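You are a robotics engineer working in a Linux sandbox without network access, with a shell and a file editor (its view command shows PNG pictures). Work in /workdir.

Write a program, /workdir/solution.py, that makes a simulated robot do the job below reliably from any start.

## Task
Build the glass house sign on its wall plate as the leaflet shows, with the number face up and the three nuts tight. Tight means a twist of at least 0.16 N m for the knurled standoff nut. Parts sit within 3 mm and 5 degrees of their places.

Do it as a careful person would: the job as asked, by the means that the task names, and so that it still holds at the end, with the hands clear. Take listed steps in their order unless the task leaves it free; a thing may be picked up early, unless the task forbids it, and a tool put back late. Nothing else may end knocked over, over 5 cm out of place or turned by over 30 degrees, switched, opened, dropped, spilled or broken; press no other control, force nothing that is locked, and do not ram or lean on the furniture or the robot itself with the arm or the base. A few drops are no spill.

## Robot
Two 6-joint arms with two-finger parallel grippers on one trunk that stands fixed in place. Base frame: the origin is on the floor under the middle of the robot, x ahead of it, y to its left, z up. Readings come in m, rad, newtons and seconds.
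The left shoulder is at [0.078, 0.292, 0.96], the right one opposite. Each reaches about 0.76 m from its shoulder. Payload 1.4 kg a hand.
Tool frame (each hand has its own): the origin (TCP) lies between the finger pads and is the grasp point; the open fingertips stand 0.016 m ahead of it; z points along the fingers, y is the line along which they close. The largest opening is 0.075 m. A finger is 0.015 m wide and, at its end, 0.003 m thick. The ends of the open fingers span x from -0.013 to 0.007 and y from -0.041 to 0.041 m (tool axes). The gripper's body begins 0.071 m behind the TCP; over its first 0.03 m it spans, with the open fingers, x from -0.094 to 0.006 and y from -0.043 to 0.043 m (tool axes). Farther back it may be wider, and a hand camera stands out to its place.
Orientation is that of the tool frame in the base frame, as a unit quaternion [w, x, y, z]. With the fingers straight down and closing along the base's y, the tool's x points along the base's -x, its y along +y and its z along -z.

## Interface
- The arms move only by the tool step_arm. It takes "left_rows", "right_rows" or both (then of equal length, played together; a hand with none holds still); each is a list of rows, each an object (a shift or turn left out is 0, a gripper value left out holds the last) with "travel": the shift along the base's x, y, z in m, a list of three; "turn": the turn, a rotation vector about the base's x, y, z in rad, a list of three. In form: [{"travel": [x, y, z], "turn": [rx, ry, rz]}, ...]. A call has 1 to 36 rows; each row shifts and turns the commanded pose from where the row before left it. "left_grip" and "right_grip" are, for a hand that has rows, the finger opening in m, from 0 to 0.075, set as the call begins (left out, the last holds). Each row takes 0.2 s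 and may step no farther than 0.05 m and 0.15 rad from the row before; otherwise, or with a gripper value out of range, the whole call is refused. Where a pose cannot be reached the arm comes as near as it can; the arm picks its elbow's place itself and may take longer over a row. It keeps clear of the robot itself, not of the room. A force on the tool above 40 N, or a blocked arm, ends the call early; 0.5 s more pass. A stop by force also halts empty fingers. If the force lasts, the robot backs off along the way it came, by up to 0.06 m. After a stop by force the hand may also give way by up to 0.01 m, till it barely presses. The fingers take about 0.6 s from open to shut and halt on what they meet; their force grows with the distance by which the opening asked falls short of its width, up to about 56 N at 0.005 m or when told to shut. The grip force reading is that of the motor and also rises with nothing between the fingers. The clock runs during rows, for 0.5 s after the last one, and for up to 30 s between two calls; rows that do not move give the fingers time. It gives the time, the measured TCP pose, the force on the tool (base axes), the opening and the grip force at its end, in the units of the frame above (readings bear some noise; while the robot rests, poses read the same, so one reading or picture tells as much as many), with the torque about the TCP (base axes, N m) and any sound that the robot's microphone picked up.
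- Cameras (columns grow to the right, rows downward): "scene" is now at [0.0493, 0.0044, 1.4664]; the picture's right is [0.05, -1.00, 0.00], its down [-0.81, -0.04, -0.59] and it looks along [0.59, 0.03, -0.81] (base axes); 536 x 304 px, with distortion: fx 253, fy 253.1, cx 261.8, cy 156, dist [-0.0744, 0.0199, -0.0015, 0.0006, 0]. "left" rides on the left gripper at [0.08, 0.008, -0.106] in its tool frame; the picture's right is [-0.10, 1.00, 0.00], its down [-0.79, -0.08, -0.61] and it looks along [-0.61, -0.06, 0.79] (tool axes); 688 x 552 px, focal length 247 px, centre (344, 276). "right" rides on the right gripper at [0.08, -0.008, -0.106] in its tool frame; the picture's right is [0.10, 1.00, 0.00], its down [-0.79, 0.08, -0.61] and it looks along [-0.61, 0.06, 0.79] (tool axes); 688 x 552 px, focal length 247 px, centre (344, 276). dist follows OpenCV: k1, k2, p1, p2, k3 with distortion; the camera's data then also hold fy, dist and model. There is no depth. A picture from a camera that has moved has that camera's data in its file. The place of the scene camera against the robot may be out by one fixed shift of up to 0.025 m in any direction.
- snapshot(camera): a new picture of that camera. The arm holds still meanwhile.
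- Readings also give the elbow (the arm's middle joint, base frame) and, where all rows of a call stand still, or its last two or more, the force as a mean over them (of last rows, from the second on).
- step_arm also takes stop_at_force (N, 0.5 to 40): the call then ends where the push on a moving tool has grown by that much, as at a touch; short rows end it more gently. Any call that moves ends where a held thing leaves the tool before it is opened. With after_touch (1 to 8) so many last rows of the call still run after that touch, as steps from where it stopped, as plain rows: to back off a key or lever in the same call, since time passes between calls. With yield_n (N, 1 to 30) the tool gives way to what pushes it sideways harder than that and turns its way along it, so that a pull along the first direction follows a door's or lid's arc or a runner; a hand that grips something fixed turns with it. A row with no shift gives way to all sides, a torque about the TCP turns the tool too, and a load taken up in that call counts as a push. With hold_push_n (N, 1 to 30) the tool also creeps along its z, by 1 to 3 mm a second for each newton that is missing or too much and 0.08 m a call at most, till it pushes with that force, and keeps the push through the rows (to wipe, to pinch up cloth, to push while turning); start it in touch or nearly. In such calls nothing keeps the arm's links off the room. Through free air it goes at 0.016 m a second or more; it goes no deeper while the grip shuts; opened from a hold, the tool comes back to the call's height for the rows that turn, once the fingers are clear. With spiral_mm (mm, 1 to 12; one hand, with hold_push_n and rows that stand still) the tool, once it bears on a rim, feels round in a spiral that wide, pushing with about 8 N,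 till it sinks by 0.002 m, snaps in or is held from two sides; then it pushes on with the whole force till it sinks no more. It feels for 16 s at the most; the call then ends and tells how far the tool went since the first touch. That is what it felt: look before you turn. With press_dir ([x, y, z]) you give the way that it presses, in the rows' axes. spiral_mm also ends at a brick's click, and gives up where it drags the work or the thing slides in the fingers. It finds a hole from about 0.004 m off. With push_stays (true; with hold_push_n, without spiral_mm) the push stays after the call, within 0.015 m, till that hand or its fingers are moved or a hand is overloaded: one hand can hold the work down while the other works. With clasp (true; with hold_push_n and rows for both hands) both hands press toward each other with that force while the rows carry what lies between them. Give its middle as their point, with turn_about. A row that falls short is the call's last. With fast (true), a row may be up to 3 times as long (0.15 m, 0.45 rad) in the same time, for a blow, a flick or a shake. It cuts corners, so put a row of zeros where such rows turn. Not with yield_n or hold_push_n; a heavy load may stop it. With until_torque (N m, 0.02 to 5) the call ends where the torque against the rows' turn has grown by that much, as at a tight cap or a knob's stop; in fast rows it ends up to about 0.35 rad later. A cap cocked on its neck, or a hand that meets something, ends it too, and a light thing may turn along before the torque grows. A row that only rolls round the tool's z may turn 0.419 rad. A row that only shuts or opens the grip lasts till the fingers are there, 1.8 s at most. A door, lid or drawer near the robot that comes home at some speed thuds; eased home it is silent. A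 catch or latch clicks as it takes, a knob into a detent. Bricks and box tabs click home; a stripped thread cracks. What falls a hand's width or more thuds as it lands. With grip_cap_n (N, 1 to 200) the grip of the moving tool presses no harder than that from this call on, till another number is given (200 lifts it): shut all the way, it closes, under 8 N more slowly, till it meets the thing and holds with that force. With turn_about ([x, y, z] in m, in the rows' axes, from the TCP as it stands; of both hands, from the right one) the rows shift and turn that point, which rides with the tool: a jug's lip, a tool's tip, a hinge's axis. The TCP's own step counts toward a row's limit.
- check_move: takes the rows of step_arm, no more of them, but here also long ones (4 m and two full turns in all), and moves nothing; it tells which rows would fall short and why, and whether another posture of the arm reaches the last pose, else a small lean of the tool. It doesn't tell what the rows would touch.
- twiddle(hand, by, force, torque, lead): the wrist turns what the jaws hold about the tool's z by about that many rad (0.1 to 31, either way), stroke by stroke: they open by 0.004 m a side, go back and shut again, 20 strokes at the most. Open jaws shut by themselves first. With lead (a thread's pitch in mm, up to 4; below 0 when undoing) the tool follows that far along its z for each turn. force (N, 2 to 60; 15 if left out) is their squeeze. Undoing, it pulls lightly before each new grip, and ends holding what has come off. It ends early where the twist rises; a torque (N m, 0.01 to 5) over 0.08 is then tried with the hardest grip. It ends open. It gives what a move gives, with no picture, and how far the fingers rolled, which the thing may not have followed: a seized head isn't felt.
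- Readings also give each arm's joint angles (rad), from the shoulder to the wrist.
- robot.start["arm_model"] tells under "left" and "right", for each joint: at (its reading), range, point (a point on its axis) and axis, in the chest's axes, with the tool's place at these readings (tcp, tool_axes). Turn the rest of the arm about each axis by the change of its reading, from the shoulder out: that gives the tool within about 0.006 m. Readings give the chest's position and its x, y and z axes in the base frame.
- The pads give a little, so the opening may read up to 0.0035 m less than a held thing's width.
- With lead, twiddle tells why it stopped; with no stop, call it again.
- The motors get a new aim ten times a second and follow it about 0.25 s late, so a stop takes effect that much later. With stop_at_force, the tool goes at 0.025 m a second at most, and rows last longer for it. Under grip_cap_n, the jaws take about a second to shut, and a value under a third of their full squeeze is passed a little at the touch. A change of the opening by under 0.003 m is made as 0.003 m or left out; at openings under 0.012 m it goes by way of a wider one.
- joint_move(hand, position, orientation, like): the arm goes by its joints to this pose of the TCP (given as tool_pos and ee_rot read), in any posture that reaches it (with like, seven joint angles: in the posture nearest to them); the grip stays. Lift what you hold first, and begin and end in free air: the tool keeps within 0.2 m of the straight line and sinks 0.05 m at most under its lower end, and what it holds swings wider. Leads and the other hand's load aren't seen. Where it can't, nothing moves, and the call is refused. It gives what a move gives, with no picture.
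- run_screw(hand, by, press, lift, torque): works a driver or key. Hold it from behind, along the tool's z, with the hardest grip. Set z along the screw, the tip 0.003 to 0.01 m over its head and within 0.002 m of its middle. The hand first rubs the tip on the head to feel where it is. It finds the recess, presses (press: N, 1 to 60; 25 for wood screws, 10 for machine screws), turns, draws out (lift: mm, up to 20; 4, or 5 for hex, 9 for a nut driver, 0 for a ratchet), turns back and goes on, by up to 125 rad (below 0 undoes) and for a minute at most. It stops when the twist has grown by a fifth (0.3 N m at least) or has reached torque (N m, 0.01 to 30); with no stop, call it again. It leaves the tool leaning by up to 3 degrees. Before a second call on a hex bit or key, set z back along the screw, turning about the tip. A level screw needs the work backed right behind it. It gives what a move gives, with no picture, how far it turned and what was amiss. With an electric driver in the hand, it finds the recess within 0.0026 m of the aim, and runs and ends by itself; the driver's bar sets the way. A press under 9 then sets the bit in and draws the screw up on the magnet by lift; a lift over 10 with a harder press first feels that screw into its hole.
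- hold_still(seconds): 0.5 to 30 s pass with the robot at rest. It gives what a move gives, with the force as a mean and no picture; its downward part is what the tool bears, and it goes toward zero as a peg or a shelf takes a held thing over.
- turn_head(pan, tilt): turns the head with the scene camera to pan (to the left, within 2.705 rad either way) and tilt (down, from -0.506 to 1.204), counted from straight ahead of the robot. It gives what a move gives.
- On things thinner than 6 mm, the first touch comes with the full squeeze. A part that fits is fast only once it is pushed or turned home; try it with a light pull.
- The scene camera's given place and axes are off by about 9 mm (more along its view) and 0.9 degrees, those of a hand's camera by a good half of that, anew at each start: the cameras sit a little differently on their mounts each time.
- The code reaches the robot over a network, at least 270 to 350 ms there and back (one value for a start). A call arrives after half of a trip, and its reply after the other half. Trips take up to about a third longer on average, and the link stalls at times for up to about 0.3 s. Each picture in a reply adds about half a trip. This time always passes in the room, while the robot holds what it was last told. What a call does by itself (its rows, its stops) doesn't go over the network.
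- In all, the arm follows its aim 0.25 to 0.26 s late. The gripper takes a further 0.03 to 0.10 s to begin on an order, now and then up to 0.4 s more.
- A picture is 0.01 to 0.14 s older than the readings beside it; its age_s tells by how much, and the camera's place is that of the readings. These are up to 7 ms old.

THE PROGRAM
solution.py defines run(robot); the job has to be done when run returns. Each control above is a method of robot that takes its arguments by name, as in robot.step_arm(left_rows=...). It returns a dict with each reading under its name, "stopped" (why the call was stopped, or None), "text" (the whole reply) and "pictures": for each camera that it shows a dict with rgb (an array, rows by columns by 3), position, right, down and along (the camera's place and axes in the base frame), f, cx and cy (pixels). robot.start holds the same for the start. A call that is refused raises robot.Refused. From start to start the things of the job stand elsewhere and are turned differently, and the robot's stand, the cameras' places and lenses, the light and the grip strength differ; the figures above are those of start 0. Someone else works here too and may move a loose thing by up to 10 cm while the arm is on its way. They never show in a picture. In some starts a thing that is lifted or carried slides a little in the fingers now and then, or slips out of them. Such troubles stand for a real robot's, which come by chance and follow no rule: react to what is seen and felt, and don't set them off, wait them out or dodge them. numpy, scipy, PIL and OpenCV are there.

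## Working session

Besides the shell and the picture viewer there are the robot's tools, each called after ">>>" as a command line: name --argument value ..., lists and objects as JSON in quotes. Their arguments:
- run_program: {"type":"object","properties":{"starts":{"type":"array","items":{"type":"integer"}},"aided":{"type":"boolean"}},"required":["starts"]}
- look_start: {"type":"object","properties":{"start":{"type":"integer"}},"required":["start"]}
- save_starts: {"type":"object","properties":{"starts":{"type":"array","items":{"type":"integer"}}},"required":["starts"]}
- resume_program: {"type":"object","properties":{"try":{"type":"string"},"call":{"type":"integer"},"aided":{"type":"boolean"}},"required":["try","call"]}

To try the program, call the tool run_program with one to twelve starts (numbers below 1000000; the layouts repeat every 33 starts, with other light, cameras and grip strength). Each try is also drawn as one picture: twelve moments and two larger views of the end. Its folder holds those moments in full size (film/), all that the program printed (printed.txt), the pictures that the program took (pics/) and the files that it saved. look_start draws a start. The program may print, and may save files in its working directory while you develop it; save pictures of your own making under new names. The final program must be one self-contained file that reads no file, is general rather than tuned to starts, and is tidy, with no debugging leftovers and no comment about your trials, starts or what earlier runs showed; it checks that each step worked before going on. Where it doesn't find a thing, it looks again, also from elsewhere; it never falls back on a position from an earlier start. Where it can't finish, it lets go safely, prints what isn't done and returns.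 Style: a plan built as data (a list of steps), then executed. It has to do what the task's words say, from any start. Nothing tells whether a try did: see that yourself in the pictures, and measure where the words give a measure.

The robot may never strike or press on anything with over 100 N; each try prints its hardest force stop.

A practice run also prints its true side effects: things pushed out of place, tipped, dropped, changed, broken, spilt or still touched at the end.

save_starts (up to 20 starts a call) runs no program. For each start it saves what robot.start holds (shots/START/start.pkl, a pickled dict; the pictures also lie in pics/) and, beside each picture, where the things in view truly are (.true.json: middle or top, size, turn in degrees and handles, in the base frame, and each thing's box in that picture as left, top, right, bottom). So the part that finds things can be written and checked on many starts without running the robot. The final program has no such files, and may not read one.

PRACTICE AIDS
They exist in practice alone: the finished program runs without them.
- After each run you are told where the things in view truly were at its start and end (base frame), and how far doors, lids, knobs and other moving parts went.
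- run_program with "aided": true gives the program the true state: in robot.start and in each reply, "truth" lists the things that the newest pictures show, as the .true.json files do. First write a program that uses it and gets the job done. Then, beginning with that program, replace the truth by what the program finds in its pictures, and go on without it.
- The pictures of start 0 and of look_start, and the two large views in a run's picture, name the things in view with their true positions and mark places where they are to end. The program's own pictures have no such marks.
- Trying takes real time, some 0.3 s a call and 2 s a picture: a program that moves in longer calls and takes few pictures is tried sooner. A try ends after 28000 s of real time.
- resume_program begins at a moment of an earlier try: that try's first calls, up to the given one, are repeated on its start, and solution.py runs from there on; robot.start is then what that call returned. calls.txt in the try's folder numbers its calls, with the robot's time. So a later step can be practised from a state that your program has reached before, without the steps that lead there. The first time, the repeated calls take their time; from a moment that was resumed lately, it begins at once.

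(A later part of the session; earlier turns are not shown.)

```bash
cd /workdir && python3 -c "
import json,pickle,numpy as np
for s in range(37):
    th={}
    for c in ['scene','left','right']:
        for t in json.load(open(f'shots/{s}/pics/000_{c}.true.json'))['things']:
            th[(t['name'],tuple(t['centre']))]=t
    d=pickle.load(open(f'shots/{s}/start.pkl','rb'))
    g=[t for t in th.values() if 'green' in t['name']]
    c=[t for t in th.values() if 'clear' in t['name']]
    others=set(t['name'] for t in th.values())-{'green drilled disc','clear number disc','knurled standoff nut','long standoff barrel','short standoff barrel','white nylon bush','steel wall plate','sign work board'}
    print(s,len(th),[(t['centre'],t['yaw']) for t in g+c],np.round(d['left_tool_pos'],2),np.round(d['right_tool_pos'],2),d['pictures']['scene']['f'],others)
"
python3 -c "
import pickle,cv2,numpy as np
ims=[]
for s in range(12,36):
    d=pickle.load(open(f'/workdir/shots/{s}/start.pkl','rb'))
    ims.append(d['pictures']['scene']['rgb'][:,:,::-1])
cv2.imwrite('/workdir/tmp/a.png',cv2.resize(np.vstack([np.hstack(ims[i:i+4]) for i in range(0,24,4)]),None,fx=0.8,fy=0.8,interpolation=cv2.INTER_AREA))
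"
```

```text
0 16 [([0.62, 0.235, 0.822], -90.0), ([0.62, -0.235, 0.822], -90.0)] [0.28 0.19 1.03] [ 0.28 -0.44  1.03] 253.0 set()
1 16 [([0.52, 0.235, 0.822], -90.0), ([0.52, -0.235, 0.822], -90.0)] [0.3  0.16 1.03] [ 0.25 -0.1   1.03] 202.1 set()
2 16 [([0.57, 0.235, 0.822], -90.0), ([0.57, -0.235, 0.822], -90.0)] [0.3  0.15 1.03] [ 0.4  -0.3   0.88] 205.0 set()
3 14 [([0.62, 0.135, 0.822], -90.0), ([0.62, -0.335, 0.822], -90.0)] [0.28 0.44 1.02] [ 0.25 -0.48  1.03] 275.2 set()
4 14 [([0.67, 0.185, 0.822], -90.0), ([0.67, -0.285, 0.822], -90.0)] [0.3  0.15 1.03] [ 0.26 -0.46  1.02] 249.9 set()
5 14 [([0.67, 0.185, 0.822], -90.0), ([0.67, -0.285, 0.822], -90.0)] [0.26 0.46 1.02] [ 0.26 -0.46  1.03] 258.8 set()
6 16 [([0.62, 0.335, 0.822], -90.0), ([0.62, -0.135, 0.822], -90.0)] [0.28 0.27 1.03] [ 0.4  -0.3   0.88] 225.1 set()
7 16 [([0.57, 0.285, 0.822], -90.0), ([0.57, -0.185, 0.822], -90.0)] [0.27 0.19 1.03] [ 0.4  -0.3   0.88] 262.8 set()
8 16 [([0.62, 0.285, 0.822], -90.0), ([0.62, -0.185, 0.822], -90.0)] [0.23 0.49 1.03] [ 0.4  -0.3   0.88] 221.3 set()
9 16 [([0.57, 0.285, 0.822], -90.0), ([0.57, -0.185, 0.822], -90.0)] [0.29 0.17 1.03] [ 0.4  -0.3   0.88] 276.0 set()
10 14 [([0.57, 0.235, 0.822], -90.0), ([0.57, -0.235, 0.822], -90.0)] [0.24 0.48 1.03] [ 0.28 -0.44  1.02] 256.6 set()
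11 16 [([0.57, 0.285, 0.822], -90.0), ([0.57, -0.185, 0.822], -90.0)] [0.32 0.24 1.03] [ 0.4  -0.3   0.88] 240.0 set()
12 16 [([0.57, 0.235, 0.822], -90.0), ([0.57, -0.235, 0.822], -90.0)] [0.28 0.17 1.03] [ 0.4  -0.3   0.88] 278.7 set()
13 16 [([0.62, 0.235, 0.822], -90.0), ([0.62, -0.235, 0.822], -90.0)] [0.25 0.48 1.03] [ 0.39 -0.3   0.88] 241.2 set()
14 14 [([0.62, 0.235, 0.822], -90.0), ([0.62, -0.235, 0.822], -90.0)] [0.28 0.19 1.03] [ 0.28 -0.44  1.02] 203.7 set()
15 14 [([0.62, 0.235, 0.822], -90.0), ([0.62, -0.235, 0.822], -90.0)] [0.25 0.48 1.03] [ 0.28 -0.44  1.03] 267.1 set()
16 16 [([0.62, 0.285, 0.822], -90.0), ([0.62, -0.185, 0.822], -90.0)] [0.31 0.25 1.03] [ 0.4  -0.3   0.88] 228.1 set()
17 14 [([0.62, 0.185, 0.822], -90.0), ([0.62, -0.285, 0.822], -90.0)] [0.26 0.46 1.02] [ 0.26 -0.46  1.03] 259.8 set()
18 14 [([0.62, 0.235, 0.822], -90.0), ([0.62, -0.235, 0.822], -90.0)] [0.25 0.48 1.03] [ 0.28 -0.44  1.02] 250.8 set()
19 16 [([0.52, 0.235, 0.822], -90.0), ([0.52, -0.235, 0.822], -90.0)] [0.25 0.11 1.03] [ 0.26 -0.09  1.03] 225.1 set()
20 16 [([0.62, 0.185, 0.822], -90.0), ([0.62, -0.285, 0.822], -90.0)] [0.3  0.16 1.03] [ 0.26 -0.46  1.02] 275.7 set()
21 16 [([0.62, 0.235, 0.822], -90.0), ([0.62, -0.235, 0.822], -90.0)] [0.29 0.16 1.03] [ 0.4  -0.3   0.88] 232.8 set()
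22 16 [([0.52, 0.235, 0.822], -90.0), ([0.52, -0.235, 0.822], -90.0)] [0.29 0.16 1.03] [ 0.4  -0.3   0.88] 277.9 set()
23 14 [([0.62, 0.135, 0.822], -90.0), ([0.62, -0.335, 0.822], -90.0)] [0.28 0.44 1.02] [ 0.24 -0.48  1.03] 262.7 set()
24 14 [([0.62, 0.185, 0.822], -90.0), ([0.62, -0.285, 0.822], -90.0)] [0.26 0.46 1.02] [ 0.26 -0.47  1.03] 231.8 set()
25 14 [([0.62, 0.235, 0.822], -90.0), ([0.62, -0.235, 0.822], -90.0)] [0.25 0.48 1.03] [ 0.28 -0.44  1.02] 210.5 set()
26 16 [([0.52, 0.335, 0.822], -90.0), ([0.52, -0.135, 0.822], -90.0)] [0.29 0.27 1.03] [ 0.4  -0.3   0.88] 261.6 set()
27 16 [([0.52, 0.235, 0.822], -90.0), ([0.52, -0.235, 0.822], -90.0)] [0.29 0.17 1.03] [ 0.26 -0.1   1.03] 235.9 set()
28 14 [([0.67, 0.235, 0.822], -90.0), ([0.67, -0.235, 0.822], -90.0)] [0.25 0.48 1.03] [ 0.28 -0.45  1.02] 233.0 set()
29 16 [([0.62, 0.235, 0.822], -90.0), ([0.62, -0.235, 0.822], -90.0)] [0.28 0.18 1.03] [ 0.28 -0.44  1.02] 250.3 set()
30 14 [([0.62, 0.135, 0.822], -90.0), ([0.62, -0.335, 0.822], -90.0)] [0.28 0.44 1.03] [ 0.24 -0.48  1.03] 272.8 set()
31 16 [([0.67, 0.335, 0.822], -90.0), ([0.67, -0.135, 0.822], -90.0)] [0.32 0.24 1.03] [ 0.4  -0.3   0.88] 205.2 set()
32 14 [([0.57, 0.285, 0.822], -90.0), ([0.57, -0.185, 0.822], -90.0)] [0.23 0.5  1.03] [ 0.29 -0.42  1.02] 261.2 set()
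33 16 [([0.62, 0.235, 0.822], -90.0), ([0.62, -0.235, 0.822], -90.0)] [0.28 0.18 1.03] [ 0.4  -0.3   0.88] 269.8 set()
34 16 [([0.52, 0.235, 0.822], -90.0), ([0.52, -0.235, 0.822], -90.0)] [0.29 0.17 1.03] [ 0.26 -0.09  1.03] 250.6 set()
35 14 [([0.57, 0.235, 0.822], -90.0), ([0.57, -0.235, 0.822], -90.0)] [0.24 0.48 1.03] [ 0.28 -0.44  1.02] 205.6 set()
36 14 [([0.62, 0.135, 0.822], -90.0), ([0.62, -0.335, 0.822], -90.0)] [0.28 0.44 1.02] [ 0.25 -0.48  1.03] 215.4 set()
```

View /workdir/tmp/a.png

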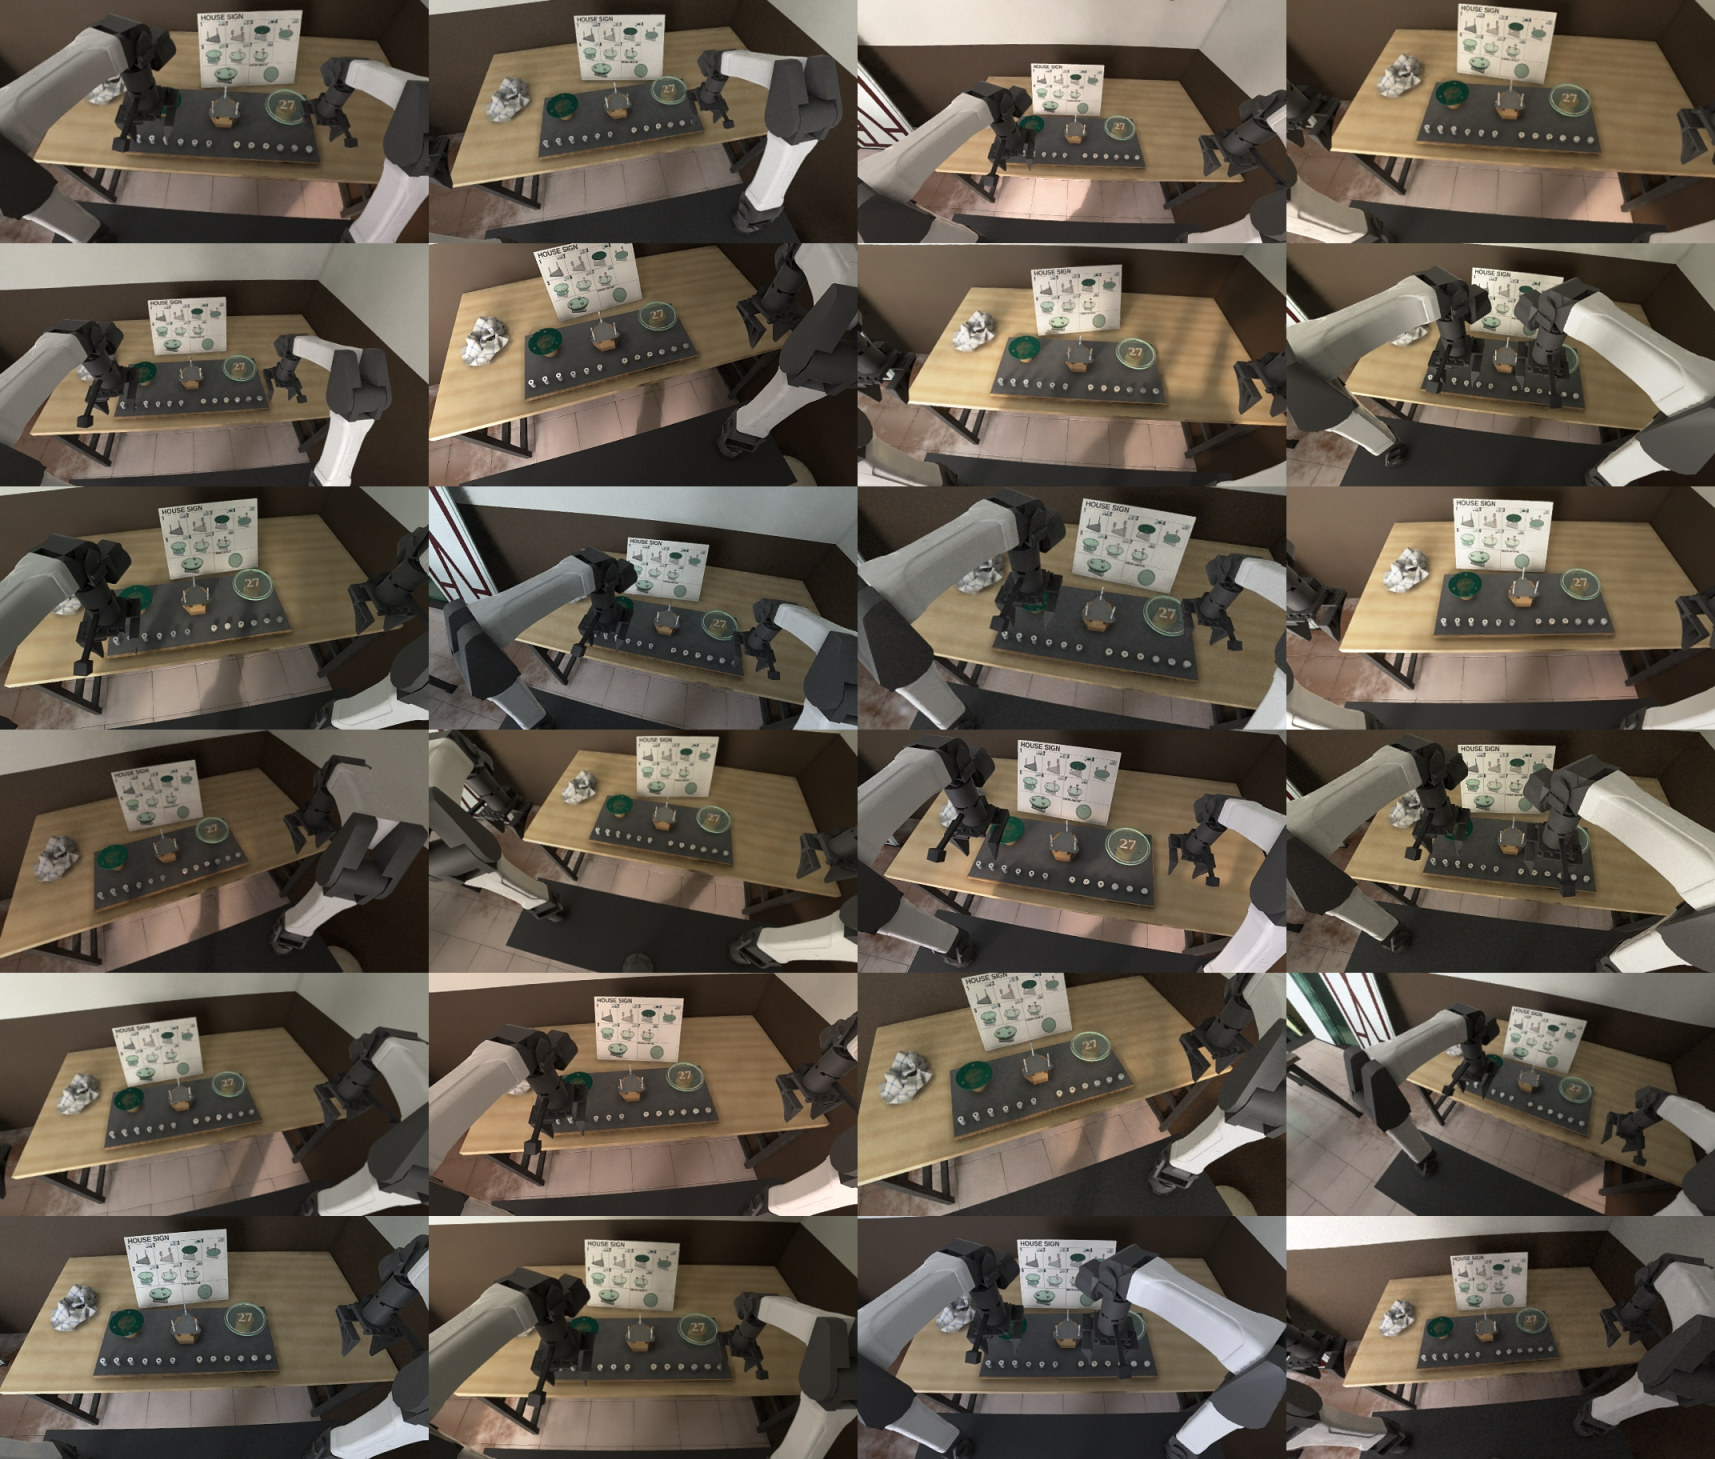

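```bash
cd /workdir && cat > solution.py <<'EOF'
import numpy as np, pickle, time, os
from scipy.spatial.transform import Rotation as Rot
def pose(r,h):
    q=r[h+'_ee_rot']
    return np.array(r[h+'_tool_pos']),Rot.from_quat([q[1],q[2],q[3],q[0]]).as_matrix()
DOWN=np.diag([-1.,1,-1])
def run(robot):
    print(os.getcwd(), [a for a in dir(robot) if not a.startswith('_')])
    log=[]
    st={'r':robot.start}
    cmd={h:pose(robot.start,h) for h in ('left','right')}
    def go(h,p,R,step=0.03,**kw):
        p0,R0=cmd[h]
        d=np.array(p)-p0; w=Rot.from_matrix(R@R0.T).as_rotvec()
        n=int(max(1,np.ceil(np.linalg.norm(d)/step),np.ceil(np.linalg.norm(w)/0.12)))
        rows=[{'travel':list(map(float,d/n)),'turn':list(map(float,w/n))}]*n+[{}]*2
        t=time.time()
        r=robot.step_arm(**{h+'_rows':rows},**kw)
        cmd[h]=(np.array(p,float),R)
        pm,Rm=pose(r,h)
        print('GO',h,np.round(p,4),'err',np.round((pm-p)*1000,1),np.round(np.degrees(Rot.from_matrix(Rm@R.T).as_rotvec()),2),r['stopped'],list(r['pictures']),r['time'],r[h+'_force'],round(time.time()-t,2))
        log.append(r)
        return r
    def snap(c):
        t=time.time(); r=robot.snapshot(camera=c); log.append(r); print('snap',c,round(time.time()-t,2)); return r
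    Ry=lambda a:Rot.from_euler('y',a,degrees=True).as_matrix()
    r=go('left',[0.45,0.15,1.0],DOWN)
    print(r['text'])
    r=snap('left'); print(r['text'])
    go('left',[0.55,0.1,1.0],Ry(-30)@DOWN); snap('left')
    go('left',[0.66,0.06,1.0],Ry(-45)@DOWN); snap('left')
    go('left',[0.66,0.06,0.95],Ry(-60)@DOWN); snap('left')
    go('left',[0.60,0.06,0.97],Ry(-20)@DOWN); snap('left')
    go('left',[0.60,0.0,0.93],DOWN); snap('left')
    go('left',[0.56,0.0,0.90],DOWN); snap('left')
    go('left',[0.47,0.2,0.90],DOWN); snap('left')
    go('left',[0.47,0.2,0.82],DOWN); snap('left')
    go('left',[0.47,0.2,0.90],DOWN)
    go('left',[0.6,0.235,0.87],DOWN); snap('left')
    go('left',[0.4,0.3,1.0],DOWN)
    go('right',[0.47,-0.2,0.9],DOWN); snap('right')
    go('right',[0.47,-0.18,0.81],DOWN); snap('right')
    go('right',[0.47,-0.2,0.9],DOWN)
    go('right',[0.6,-0.235,0.87],DOWN); snap('right')
    go('right',[0.4,-0.3,1.0],DOWN,right_grip=0.018); snap('right')
    go('right',[0.4,-0.3,1.0],DOWN,right_grip=0.0); snap('right')
    print(robot.check_move(right_rows=[{'travel':[0.1,0,-0.1]},{'turn':[0,-1.4,0]},{'turn':[1.57,0,0]}])['text'])
    pickle.dump(log,open('log.pkl','wb'))
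EOF
```

```text
(no output)
```

>>> run_program --starts '[0]' --aided true

```text
start 0: the program ran to its end; ended at 45 s after 34 calls; force stops 0; side effects: none; picture: runs/005_start0/film.png
truly, at the start (base frame, m): green drilled disc middle [0.62, 0.235, 0.822], turned -90.0 degrees; clear number disc middle [0.62, -0.235, 0.822], turned -90.0 degrees; long standoff barrel middle [0.47, 0.206, 0.774], turned 0.0 degrees; short standoff barrel middle [0.47, 0.05, 0.768], turned 0.0 degrees; white nylon bush middle [0.47, -0.05, 0.772], turned 0.0 degrees; long standoff barrel middle [0.47, 0.258, 0.774], turned 0.0 degrees; short standoff barrel middle [0.47, 0.102, 0.768], turned 0.0 degrees; white nylon bush middle [0.47, -0.102, 0.772], turned 0.0 degrees; long standoff barrel middle [0.47, 0.31, 0.774], turned 0.0 degrees; short standoff barrel middle [0.47, 0.154, 0.768], turned 0.0 degrees; white nylon bush middle [0.47, -0.154, 0.772], turned 0.0 degrees; knurled standoff nut middle [0.47, -0.206, 0.767], turned 0.0 degrees; knurled standoff nut middle [0.47, -0.258, 0.767], turned 0.0 degrees; knurled standoff nut middle [0.47, -0.31, 0.767], turned 0.0 degrees; steel wall plate middle [0.612, 0.0, 0.847], turned -90.0 degrees; sign work board middle [0.58, 0.0, 0.78], turned -90.0 degrees
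truly, at the end (base frame, m): green drilled disc middle [0.62, 0.235, 0.822], turned -90.0 degrees; clear number disc middle [0.62, -0.235, 0.822], turned -90.0 degrees; long standoff barrel middle [0.47, 0.206, 0.774], turned 0.0 degrees; short standoff barrel middle [0.47, 0.05, 0.768], turned 0.0 degrees; white nylon bush middle [0.47, -0.05, 0.772], turned 0.0 degrees; long standoff barrel middle [0.47, 0.258, 0.774], turned 0.0 degrees; short standoff barrel middle [0.47, 0.102, 0.768], turned 0.0 degrees; white nylon bush middle [0.47, -0.102, 0.772], turned 0.0 degrees; long standoff barrel middle [0.47, 0.31, 0.774], turned 0.0 degrees; short standoff barrel middle [0.47, 0.154, 0.768], turned 0.0 degrees; white nylon bush middle [0.47, -0.154, 0.772], turned 0.0 degrees; knurled standoff nut middle [0.47, -0.206, 0.767], turned 0.0 degrees; knurled standoff nut middle [0.47, -0.258, 0.767], turned 0.0 degrees; knurled standoff nut middle [0.47, -0.31, 0.767], turned 0.0 degrees; steel wall plate middle [0.612, 0.0, 0.847], turned -90.0 degrees
-0.3221, 1.2229]
left joints allow a turn about the tool's z of: [2.443, -1.745]
chest position: [0.0, 0.0001, 0.9599]
chest axes: [[1.0, 0.0, 0.0], [0.0, 1.0, 0.0], [0.0, 0.0, 1.0]]
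head pan, tilt: [0.045, 0.942]
snap left 1.49
taken
GO left [0.55 0.1  1.  ] err [-76.   18.3  10.4] [-0.28 -0.02  0.16] None [] 4.2 [1.4, -0.7, 1.3] 3.47
snap left 1.34
GO left [0.66 0.06 1.  ] err [-78.6  18.8  11.5] [-0.28 -0.03  0.38] None [] 6.7 [-3.2, 3.0, -1.5] 3.18
snap left 1.63
GO left [0.66 0.06 0.95] err [-74.8  16.8   6.9] [-0.1   0.1  -0.06] None [] 9.0 [3.5, -1.4, 0.2] 2.7
snap left 1.45
GO left [0.6  0.06 0.97] err [-76.2  17.4   4.8] [ 0.85 -2.73 -0.2 ] None [] 11.5 [-4.1, 2.1, -0.6] 4.94
snap left 1.51
GO left [0.6  0.   0.93] err [-75.5  78.4  46.3] [  0.58 -22.96  -0.23] None [] 12.9 [3.2, -1.8, 0.6] 2.03
snap left 1.4
GO left [0.56 0.   0.9 ] err [-74.   77.7  43.6] [  0.   -23.18  -0.12] None [] 15.1 [-5.6, 4.3, -3.4] 2.61
snap left 1.29
GO left [0.47 0.2  0.9 ] err [-71.1  76.4  47.3] [  0.46 -23.18   0.23] None [] 18.4 [2.4, -1.4, -0.3] 6.0
snap left 1.91
GO left [0.47 0.2  0.82] err [-73.8  77.2  49.1] [  0.35 -23.54   0.12] None [] 20.7 [-0.2, -0.3, 1.3] 4.22
snap left 1.6
GO left [0.47 0.2  0.9 ] err [-74.   77.4  44.9] [  0.46 -23.18   0.23] None [] 23.0 [0.2, -0.1, -1.5] 4.86
GO left [0.6   0.235 0.87 ] err [-75.   76.7  50. ] [  0.35 -23.54   0.23] None [] 25.2 [-2.4, 0.5, 0.0] 3.75
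snap left 2.87
GO left [0.4 0.3 1. ] err [-72.3  77.   44.5] [  0.23 -23.18   0.23] None [] 28.7 [-0.3, -0.1, -1.2] 7.11
GO right [ 0.47 -0.2   0.9 ] err [-0.4 -1.1  1.2] [ 0.   -0.23  0.  ] None [] 32.4 [-4.0, -1.6, -1.1] 6.45
snap right 2.03
GO right [ 0.47 -0.18  0.81] err [ 0.  -1.   3.5] [ 0.   -0.23  0.  ] None [] 34.9 [0.0, 0.0, 0.6] 3.54
snap right 1.28
GO right [ 0.47 -0.2   0.9 ] err [-2.4  2.4 -4.2] [-0.23  0.57 -0.11] None [] 37.4 [-0.3, 1.2, -1.1] 3.64
GO right [ 0.6   -0.235  0.87 ] err [-87.3  25.6  23.3] [ 0.11 -0.92 -0.11] None [] 38.6 [-6.8, -1.1, -1.6] 1.9
snap right 1.83
GO right [ 0.4 -0.3  1. ] err [-83.8  23.   16.8] [-0.11 -0.34 -0.34] None [] 42.1 [1.5, 1.5, 0.7] 4.15
snap right 1.29
GO right [ 0.4 -0.3  1. ] err [-84.7  22.6  16.2] [ 0.11 -0.11  0.11] None [] 44.2 [1.7, -0.1, 1.5] 2.42
snap right 1.84
right hand would fall short: row 3 (row 3: joint 4 at its end (1 is at the shoulder); short by 0.002 m and 0.576 rad; no clear posture reaches the last pose from here; it does with the tool turned by [-0.035, 0.262, 0.0] rad about the base axes)
```

```bash
cd /workdir && ls -R runs/005_start0 | head -80; cat runs/005_start0/printed.txt | head -40; cat runs/005_start0/calls.txt | cut -c1-300
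```

```text
runs/005_start0:
calls.txt
film
film.png
log.pkl
pics
printed.txt
solution.py

runs/005_start0/film:
00_0s.png
01_7s.png
02_7s.png
03_12s.png
04_18s.png
05_25s.png
06_25s.png
07_32s.png
08_39s.png
09_44s.png
10_44s.png
11_45s.png

runs/005_start0/pics:
000_left.json
000_left.png
000_right.json
000_right.png
000_scene.json
000_scene.png
002_left.json
002_left.png
004_left.json
004_left.png
007_left.json
007_left.png
009_left.json
009_left.png
011_left.json
011_left.png
014_left.json
014_left.png
016_left.json
016_left.png
019_left.json
019_left.png
021_left.json
021_left.png
025_left.json
025_left.png
029_right.json
029_right.png
031_right.json
031_right.png
035_right.json
035_right.png
037_right.json
037_right.png
040_right.json
040_right.png
/workdir/runs/005_start0 ['Refused', 'start']
GO left [0.45 0.15 1.  ] err [-78.4  16.2  10.6] [ 0.11 -0.57  0.34] None [] 1.5 [-3.9, 1.2, -2.3] 2.52
time: 1.5
left_tool_pos: [0.3716, 0.1662, 1.0106]
left_ee_rot: [0.005, -0.003, 1.0, 0.001]
left_force: [-3.9, 1.2, -2.3]
left_wrist_torque: [0.04, -0.03, 0.05]
left_opening: 0.075
left_gripper_force: 0.0
left_joint angles: [0.361, 0.431, 0.0, 1.173, 1.527, 1.576, 0.367]
left_elbow: [0.1821, 0.2541, 1.2]
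left hand out of reach, approached as far as the arm can: row 4 (row 4: joint 4 at its end (1 is at the shoulder); short by 0.02 m and 0.0 rad)
right_tool_pos: [0.2764, -0.4449, 1.0257]
right_ee_rot: [0.001, 0.001, 1.0, -0.01]
right_force: [-0.3, 0.3, -0.5]
right_wrist_torque: [-0.01, 0.02, 0.04]
right_opening: 0.075
right_gripper_force: 0.1
right_joint angles: [-0.499, 0.101, 0.0, 1.536, 1.492, 1.587, -0.497]
right_elbow: [0.1011, -0.3221, 1.2229]
left joints allow a turn about the tool's z of: [2.443, -1.745]
chest position: [0.0, 0.0001, 0.9599]
chest axes: [[1.0, 0.0, 0.0], [0.0, 1.0, 0.0], [0.0, 0.0, 1.0]]
head pan, tilt: [0.045, 0.942]
snap left 1.49
taken
GO left [0.55 0.1  1.  ] err [-76.   18.3  10.4] [-0.28 -0.02  0.16] None [] 4.2 [1.4, -0.7, 1.3] 3.47
snap left 1.34
GO left [0.66 0.06 1.  ] err [-78.6  18.8  11.5] [-0.28 -0.03  0.38] None [] 6.7 [-3.2, 3.0, -1.5] 3.18
snap left 1.63
GO left [0.66 0.06 0.95] err [-74.8  16.8   6.9] [-0.1   0.1  -0.06] None [] 9.0 [3.5, -1.4, 0.2] 2.7
snap left 1.45
GO left [0.6  0.06 0.97] err [-76.2  17.4   4.8] [ 0.85 -2.73 -0.2 ] None [] 11.5 [-4.1, 2.1, -0.6] 4.94
snap left 1.51
GO left [0.6  0.   0.93] err [-75.5  78.4  46.3] [  0.58 -22.96  -0.23] None [] 12.9 [3.2, -1.8, 0.6] 2.03
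snap left 1.4
GO left [0.56 0.   0.9 ] err [-74.   77.7  43.6] [  0.   -23.18  -0.12] None [] 15.1 [-5.6, 4.3, -3.4] 2.61
snap left 1.29
GO left [0.47 0.2  0.9 ] err [-71.1  76.4  47.3] [  0.46 -23.18   0.23] None [] 18.4 [2.4, -1.4, -0.3] 6.0
snap left 1.91
1 1.5 s step_arm
2 1.8 s snapshot
3 4.2 s step_arm
4 4.5 s snapshot
5 6.7 s step_arm
6 7.0 s snapshot
7 9.0 s step_arm
8 9.3 s snapshot
9 11.5 s step_arm
10 11.8 s snapshot
11 12.9 s step_arm
12 13.3 s snapshot
13 15.1 s step_arm
14 15.4 s snapshot
15 18.4 s step_arm
16 18.7 s snapshot
17 20.7 s step_arm
18 21.0 s snapshot
19 23.0 s step_arm
20 25.2 s step_arm
21 25.5 s snapshot
22 28.7 s step_arm
23 32.4 s step_arm
24 32.7 s snapshot
25 34.9 s step_arm
26 35.2 s snapshot
27 37.4 s step_arm
28 38.6 s step_arm
29 38.9 s snapshot
30 42.1 s step_arm
31 42.4 s snapshot
32 44.2 s step_arm
33 44.5 s snapshot
34 45.0 s check_move
```

View /workdir/runs/005_start0/film.png

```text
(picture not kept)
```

```bash
cd /workdir && python3 -c "
import cv2,numpy as np
P='runs/005_start0/pics/'
ims=[cv2.imread(P+n+'.png')[::-1,::-1] for n in ['004_left','007_left','009_left','011_left','014_left','016_left']]
cv2.imwrite('tmp/a.png',np.vstack([np.hstack(ims[i:i+3]) for i in (0,3)]))
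ims=[cv2.imread(P+n+'.png') for n in ['021_left','025_left','029_right','031_right','035_right','037_right']]
cv2.imwrite('tmp/b.png',np.vstack([np.hstack(ims[i:i+3]) for i in (0,3)]))
"; grep -n "reach" runs/005_start0/printed.txt
```

```text
12:left hand out of reach, approached as far as the arm can: row 4 (row 4: joint 4 at its end (1 is at the shoulder); short by 0.02 m and 0.0 rad)
58:right hand would fall short: row 3 (row 3: joint 4 at its end (1 is at the shoulder); short by 0.002 m and 0.576 rad; no clear posture reaches the last pose from here; it does with the tool turned by [-0.035, 0.262, 0.0] rad about the base axes)
```

View /workdir/tmp/a.png

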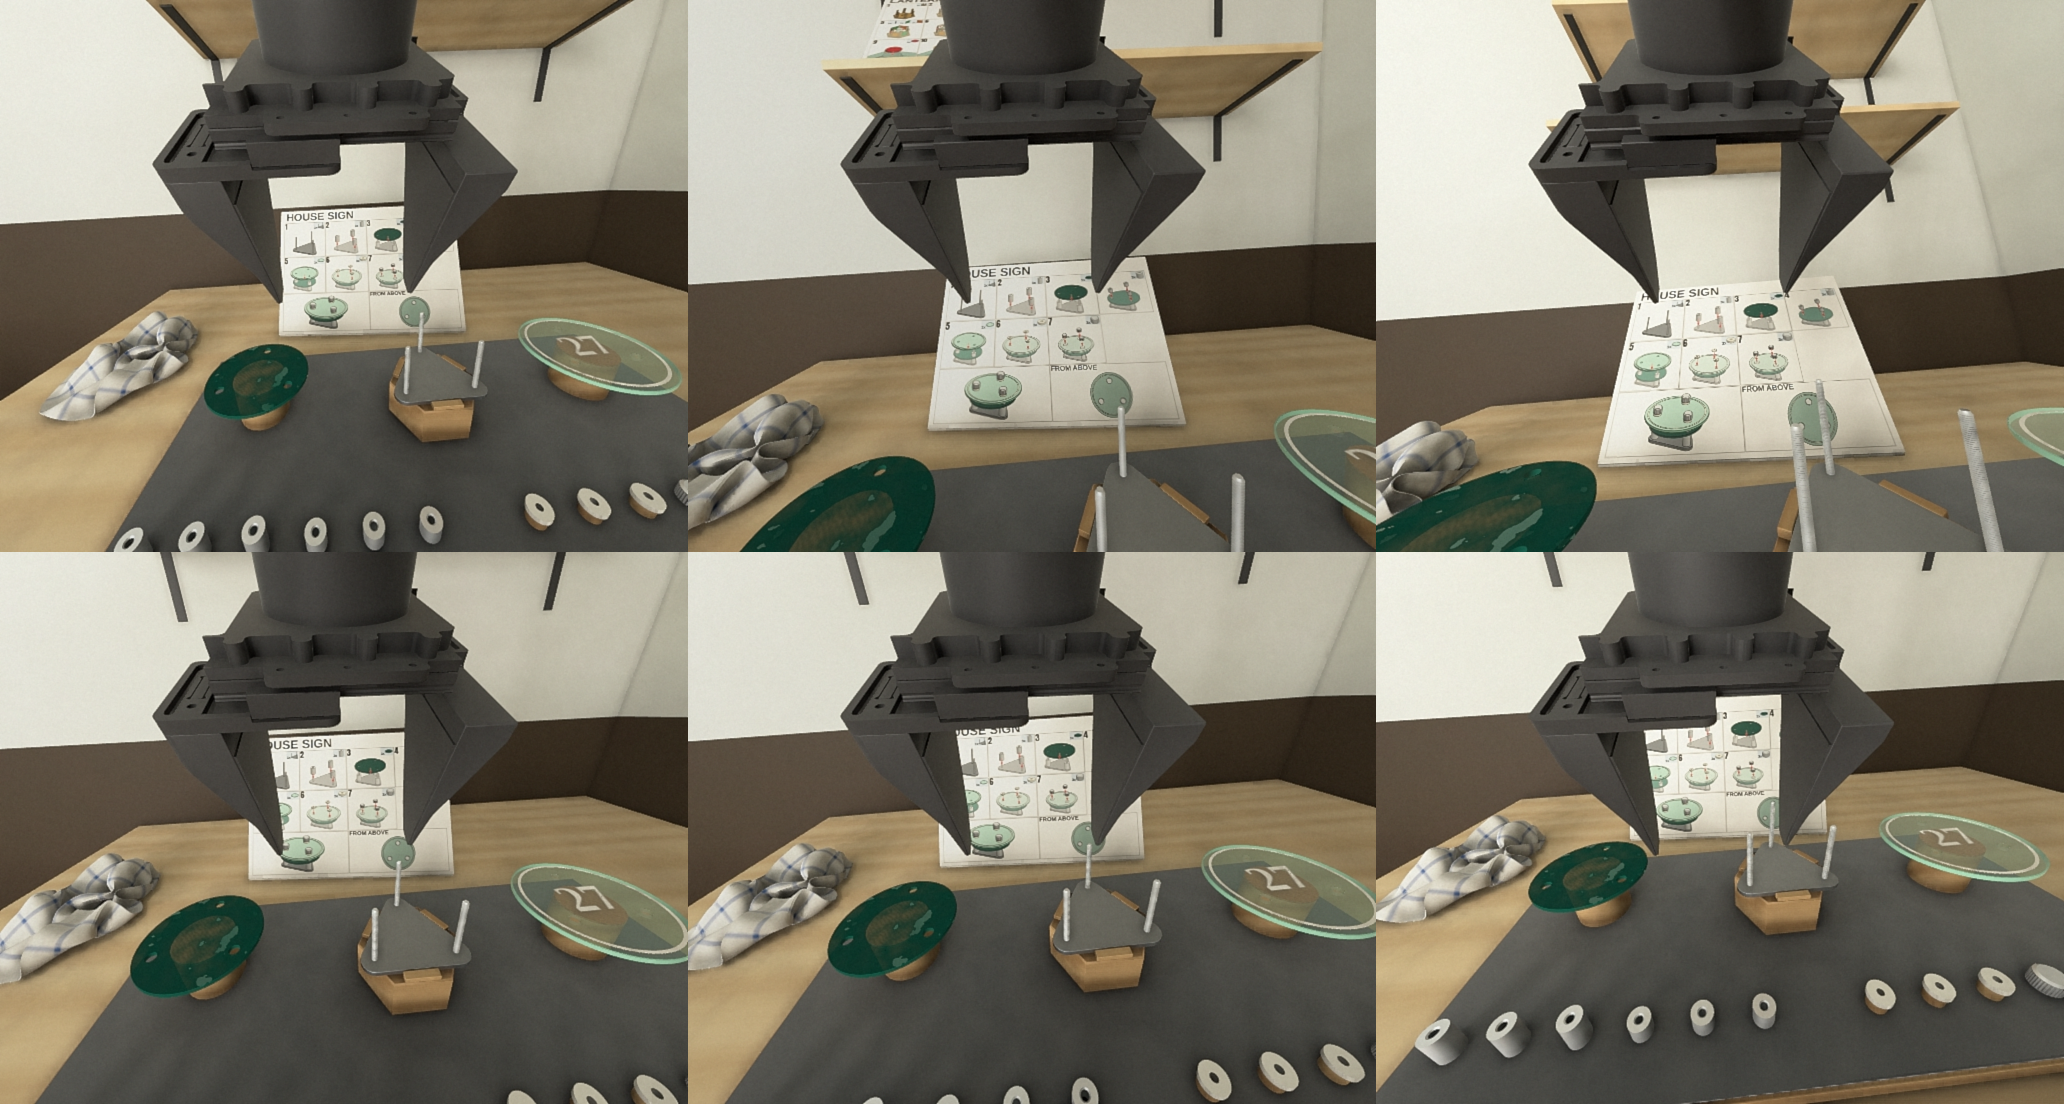

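View /workdir/tmp/b.png

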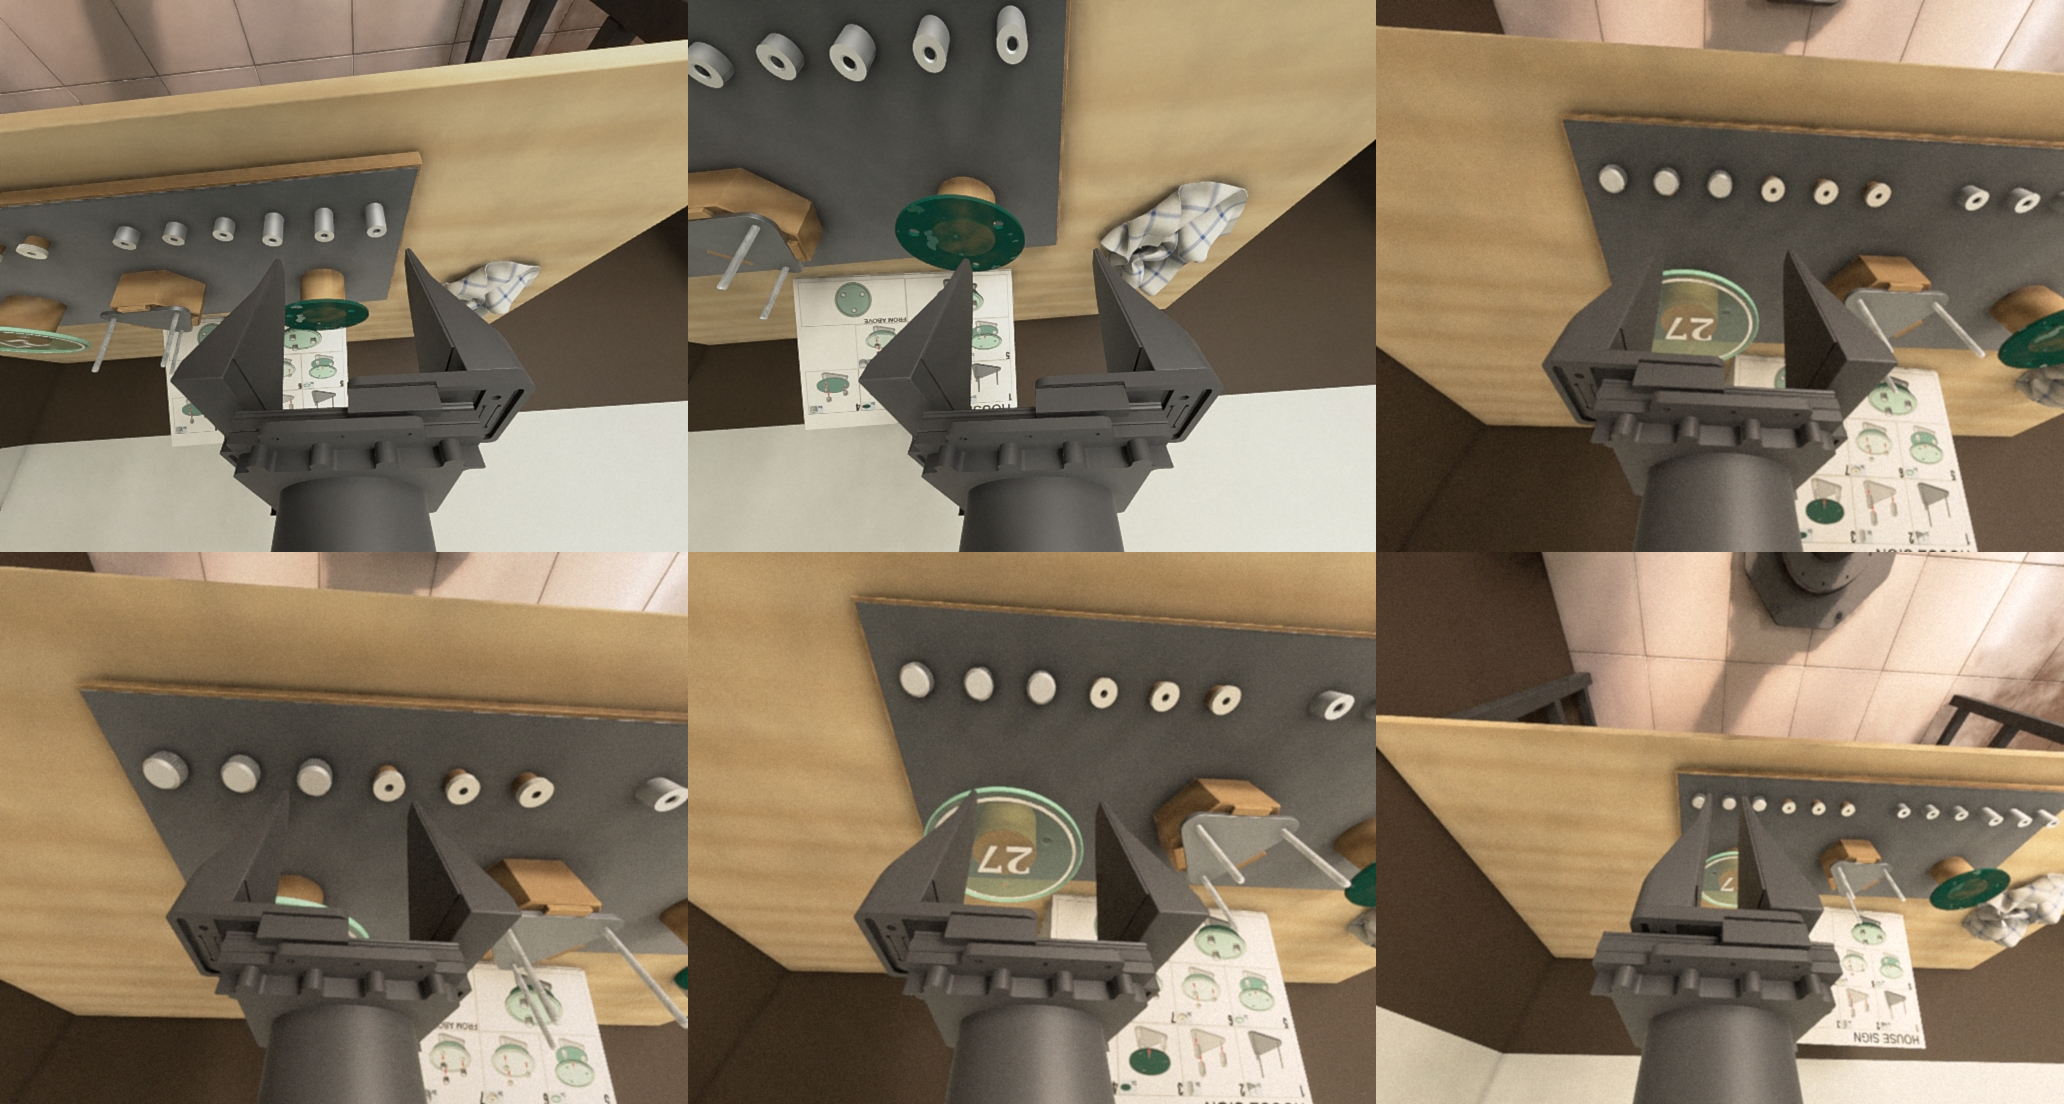

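```bash
cd /workdir && cat > kin.py <<'EOF'
import numpy as np, pickle
from scipy.spatial.transform import Rotation as Rot
def rot(w):
    return Rot.from_rotvec(w).as_matrix()
IDX=[0,1,3,4,5,6]
class Arm:
    def __init__(s,start,h):
        m=start['arm_model'][h]; c=np.array(start['chest position'])
        s.q0=np.array(m['at'])[IDX]; s.pt=np.array(m['point'])[IDX]+c; s.ax=np.array(m['axis'])[IDX]
        s.ax/=np.linalg.norm(s.ax,axis=1)[:,None]
        s.rng=np.array(m['range'])[IDX]; s.p0=np.array(m['tcp'])+c; s.R0=Rot.from_matrix(np.array(m['tool_axes']).T).as_matrix()
    def fk(s,q,jac=False):
        R=np.eye(3); t=np.zeros(3); P=[];A=[]
        for i in range(6):
            P.append(R@s.pt[i]+t); A.append(R@s.ax[i])
            Ri=rot(s.ax[i]*(q[i]-s.q0[i]))
            t=t+R@(s.pt[i]-Ri@s.pt[i]); R=R@Ri
        p=R@s.p0+t; Rt=R@s.R0
        if jac:
            P=np.array(P);A=np.array(A)
            return p,Rt,np.vstack([np.cross(A,p-P).T,A.T]),P
        return p,Rt
    def ik(s,p,R,q=None,lim=False):
        q=np.array(s.q0 if q is None else q,float)
        for i in range(60):
            pc,Rc,J,_=s.fk(q,True)
            e=np.r_[p-pc,0.2*Rot.from_matrix(R@Rc.T).as_rotvec()]
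            if np.linalg.norm(e)<1e-5: break
            J=J*np.array([1,1,1,.2,.2,.2])[:,None]
            dq=np.linalg.solve(J.T@J+1e-5*np.eye(6),J.T@e)
            q+=dq*min(1,0.4/np.abs(dq).max())
            if lim: q=np.clip(q,s.rng[:,0],s.rng[:,1])
        return q,np.linalg.norm(e),np.min(np.r_[q-s.rng[:,0],s.rng[:,1]-q])
if __name__=='__main__':
    d=pickle.load(open('shots/0/start.pkl','rb'))
    log=pickle.load(open('runs/005_start0/log.pkl','rb'))
    A={h:Arm(d,h) for h in ('left','right')}
    for r in log[::3]:
        for h in A:
            q=np.array(r[h+'_joint angles'])[IDX]
            p,R=A[h].fk(q); qq=r[h+'_ee_rot']; Rm=Rot.from_quat([*qq[1:],qq[0]]).as_matrix()
            print(h,q,np.round((p-r[h+'_tool_pos'])*1e3,1),np.round(np.degrees(Rot.from_matrix(R@Rm.T).as_rotvec()),2))
    for h in A:
        p,R,J,P=A[h].fk(np.array([0,0,np.pi/2,0,np.pi/2,0]),True); print(h,np.round(P,4),np.round(p,4),np.round(R,3),np.round(J[3:].T,3),sep='\n')
    print([ (k,v) for k,v in log[0].items() if k not in('text','pictures')])
EOF
python3 kin.py
```

```text
left [0.361 0.431 1.173 1.527 1.576 0.367] [-0.1  0.3  0.1] [-0.05 -0.09 -0.  ]
right [-0.499  0.101  1.536  1.492  1.587 -0.497] [0.1 0.1 0.1] [-0.02 -0.08 -0.  ]Traceback (most recent call last):
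  File "/workdir/kin.py", line 40, in <module>
    q=np.array(r[h+'_joint angles'])[IDX]
               ~^^^^^^^^^^^^^^^^^^^
KeyError: 'left_joint angles'
```

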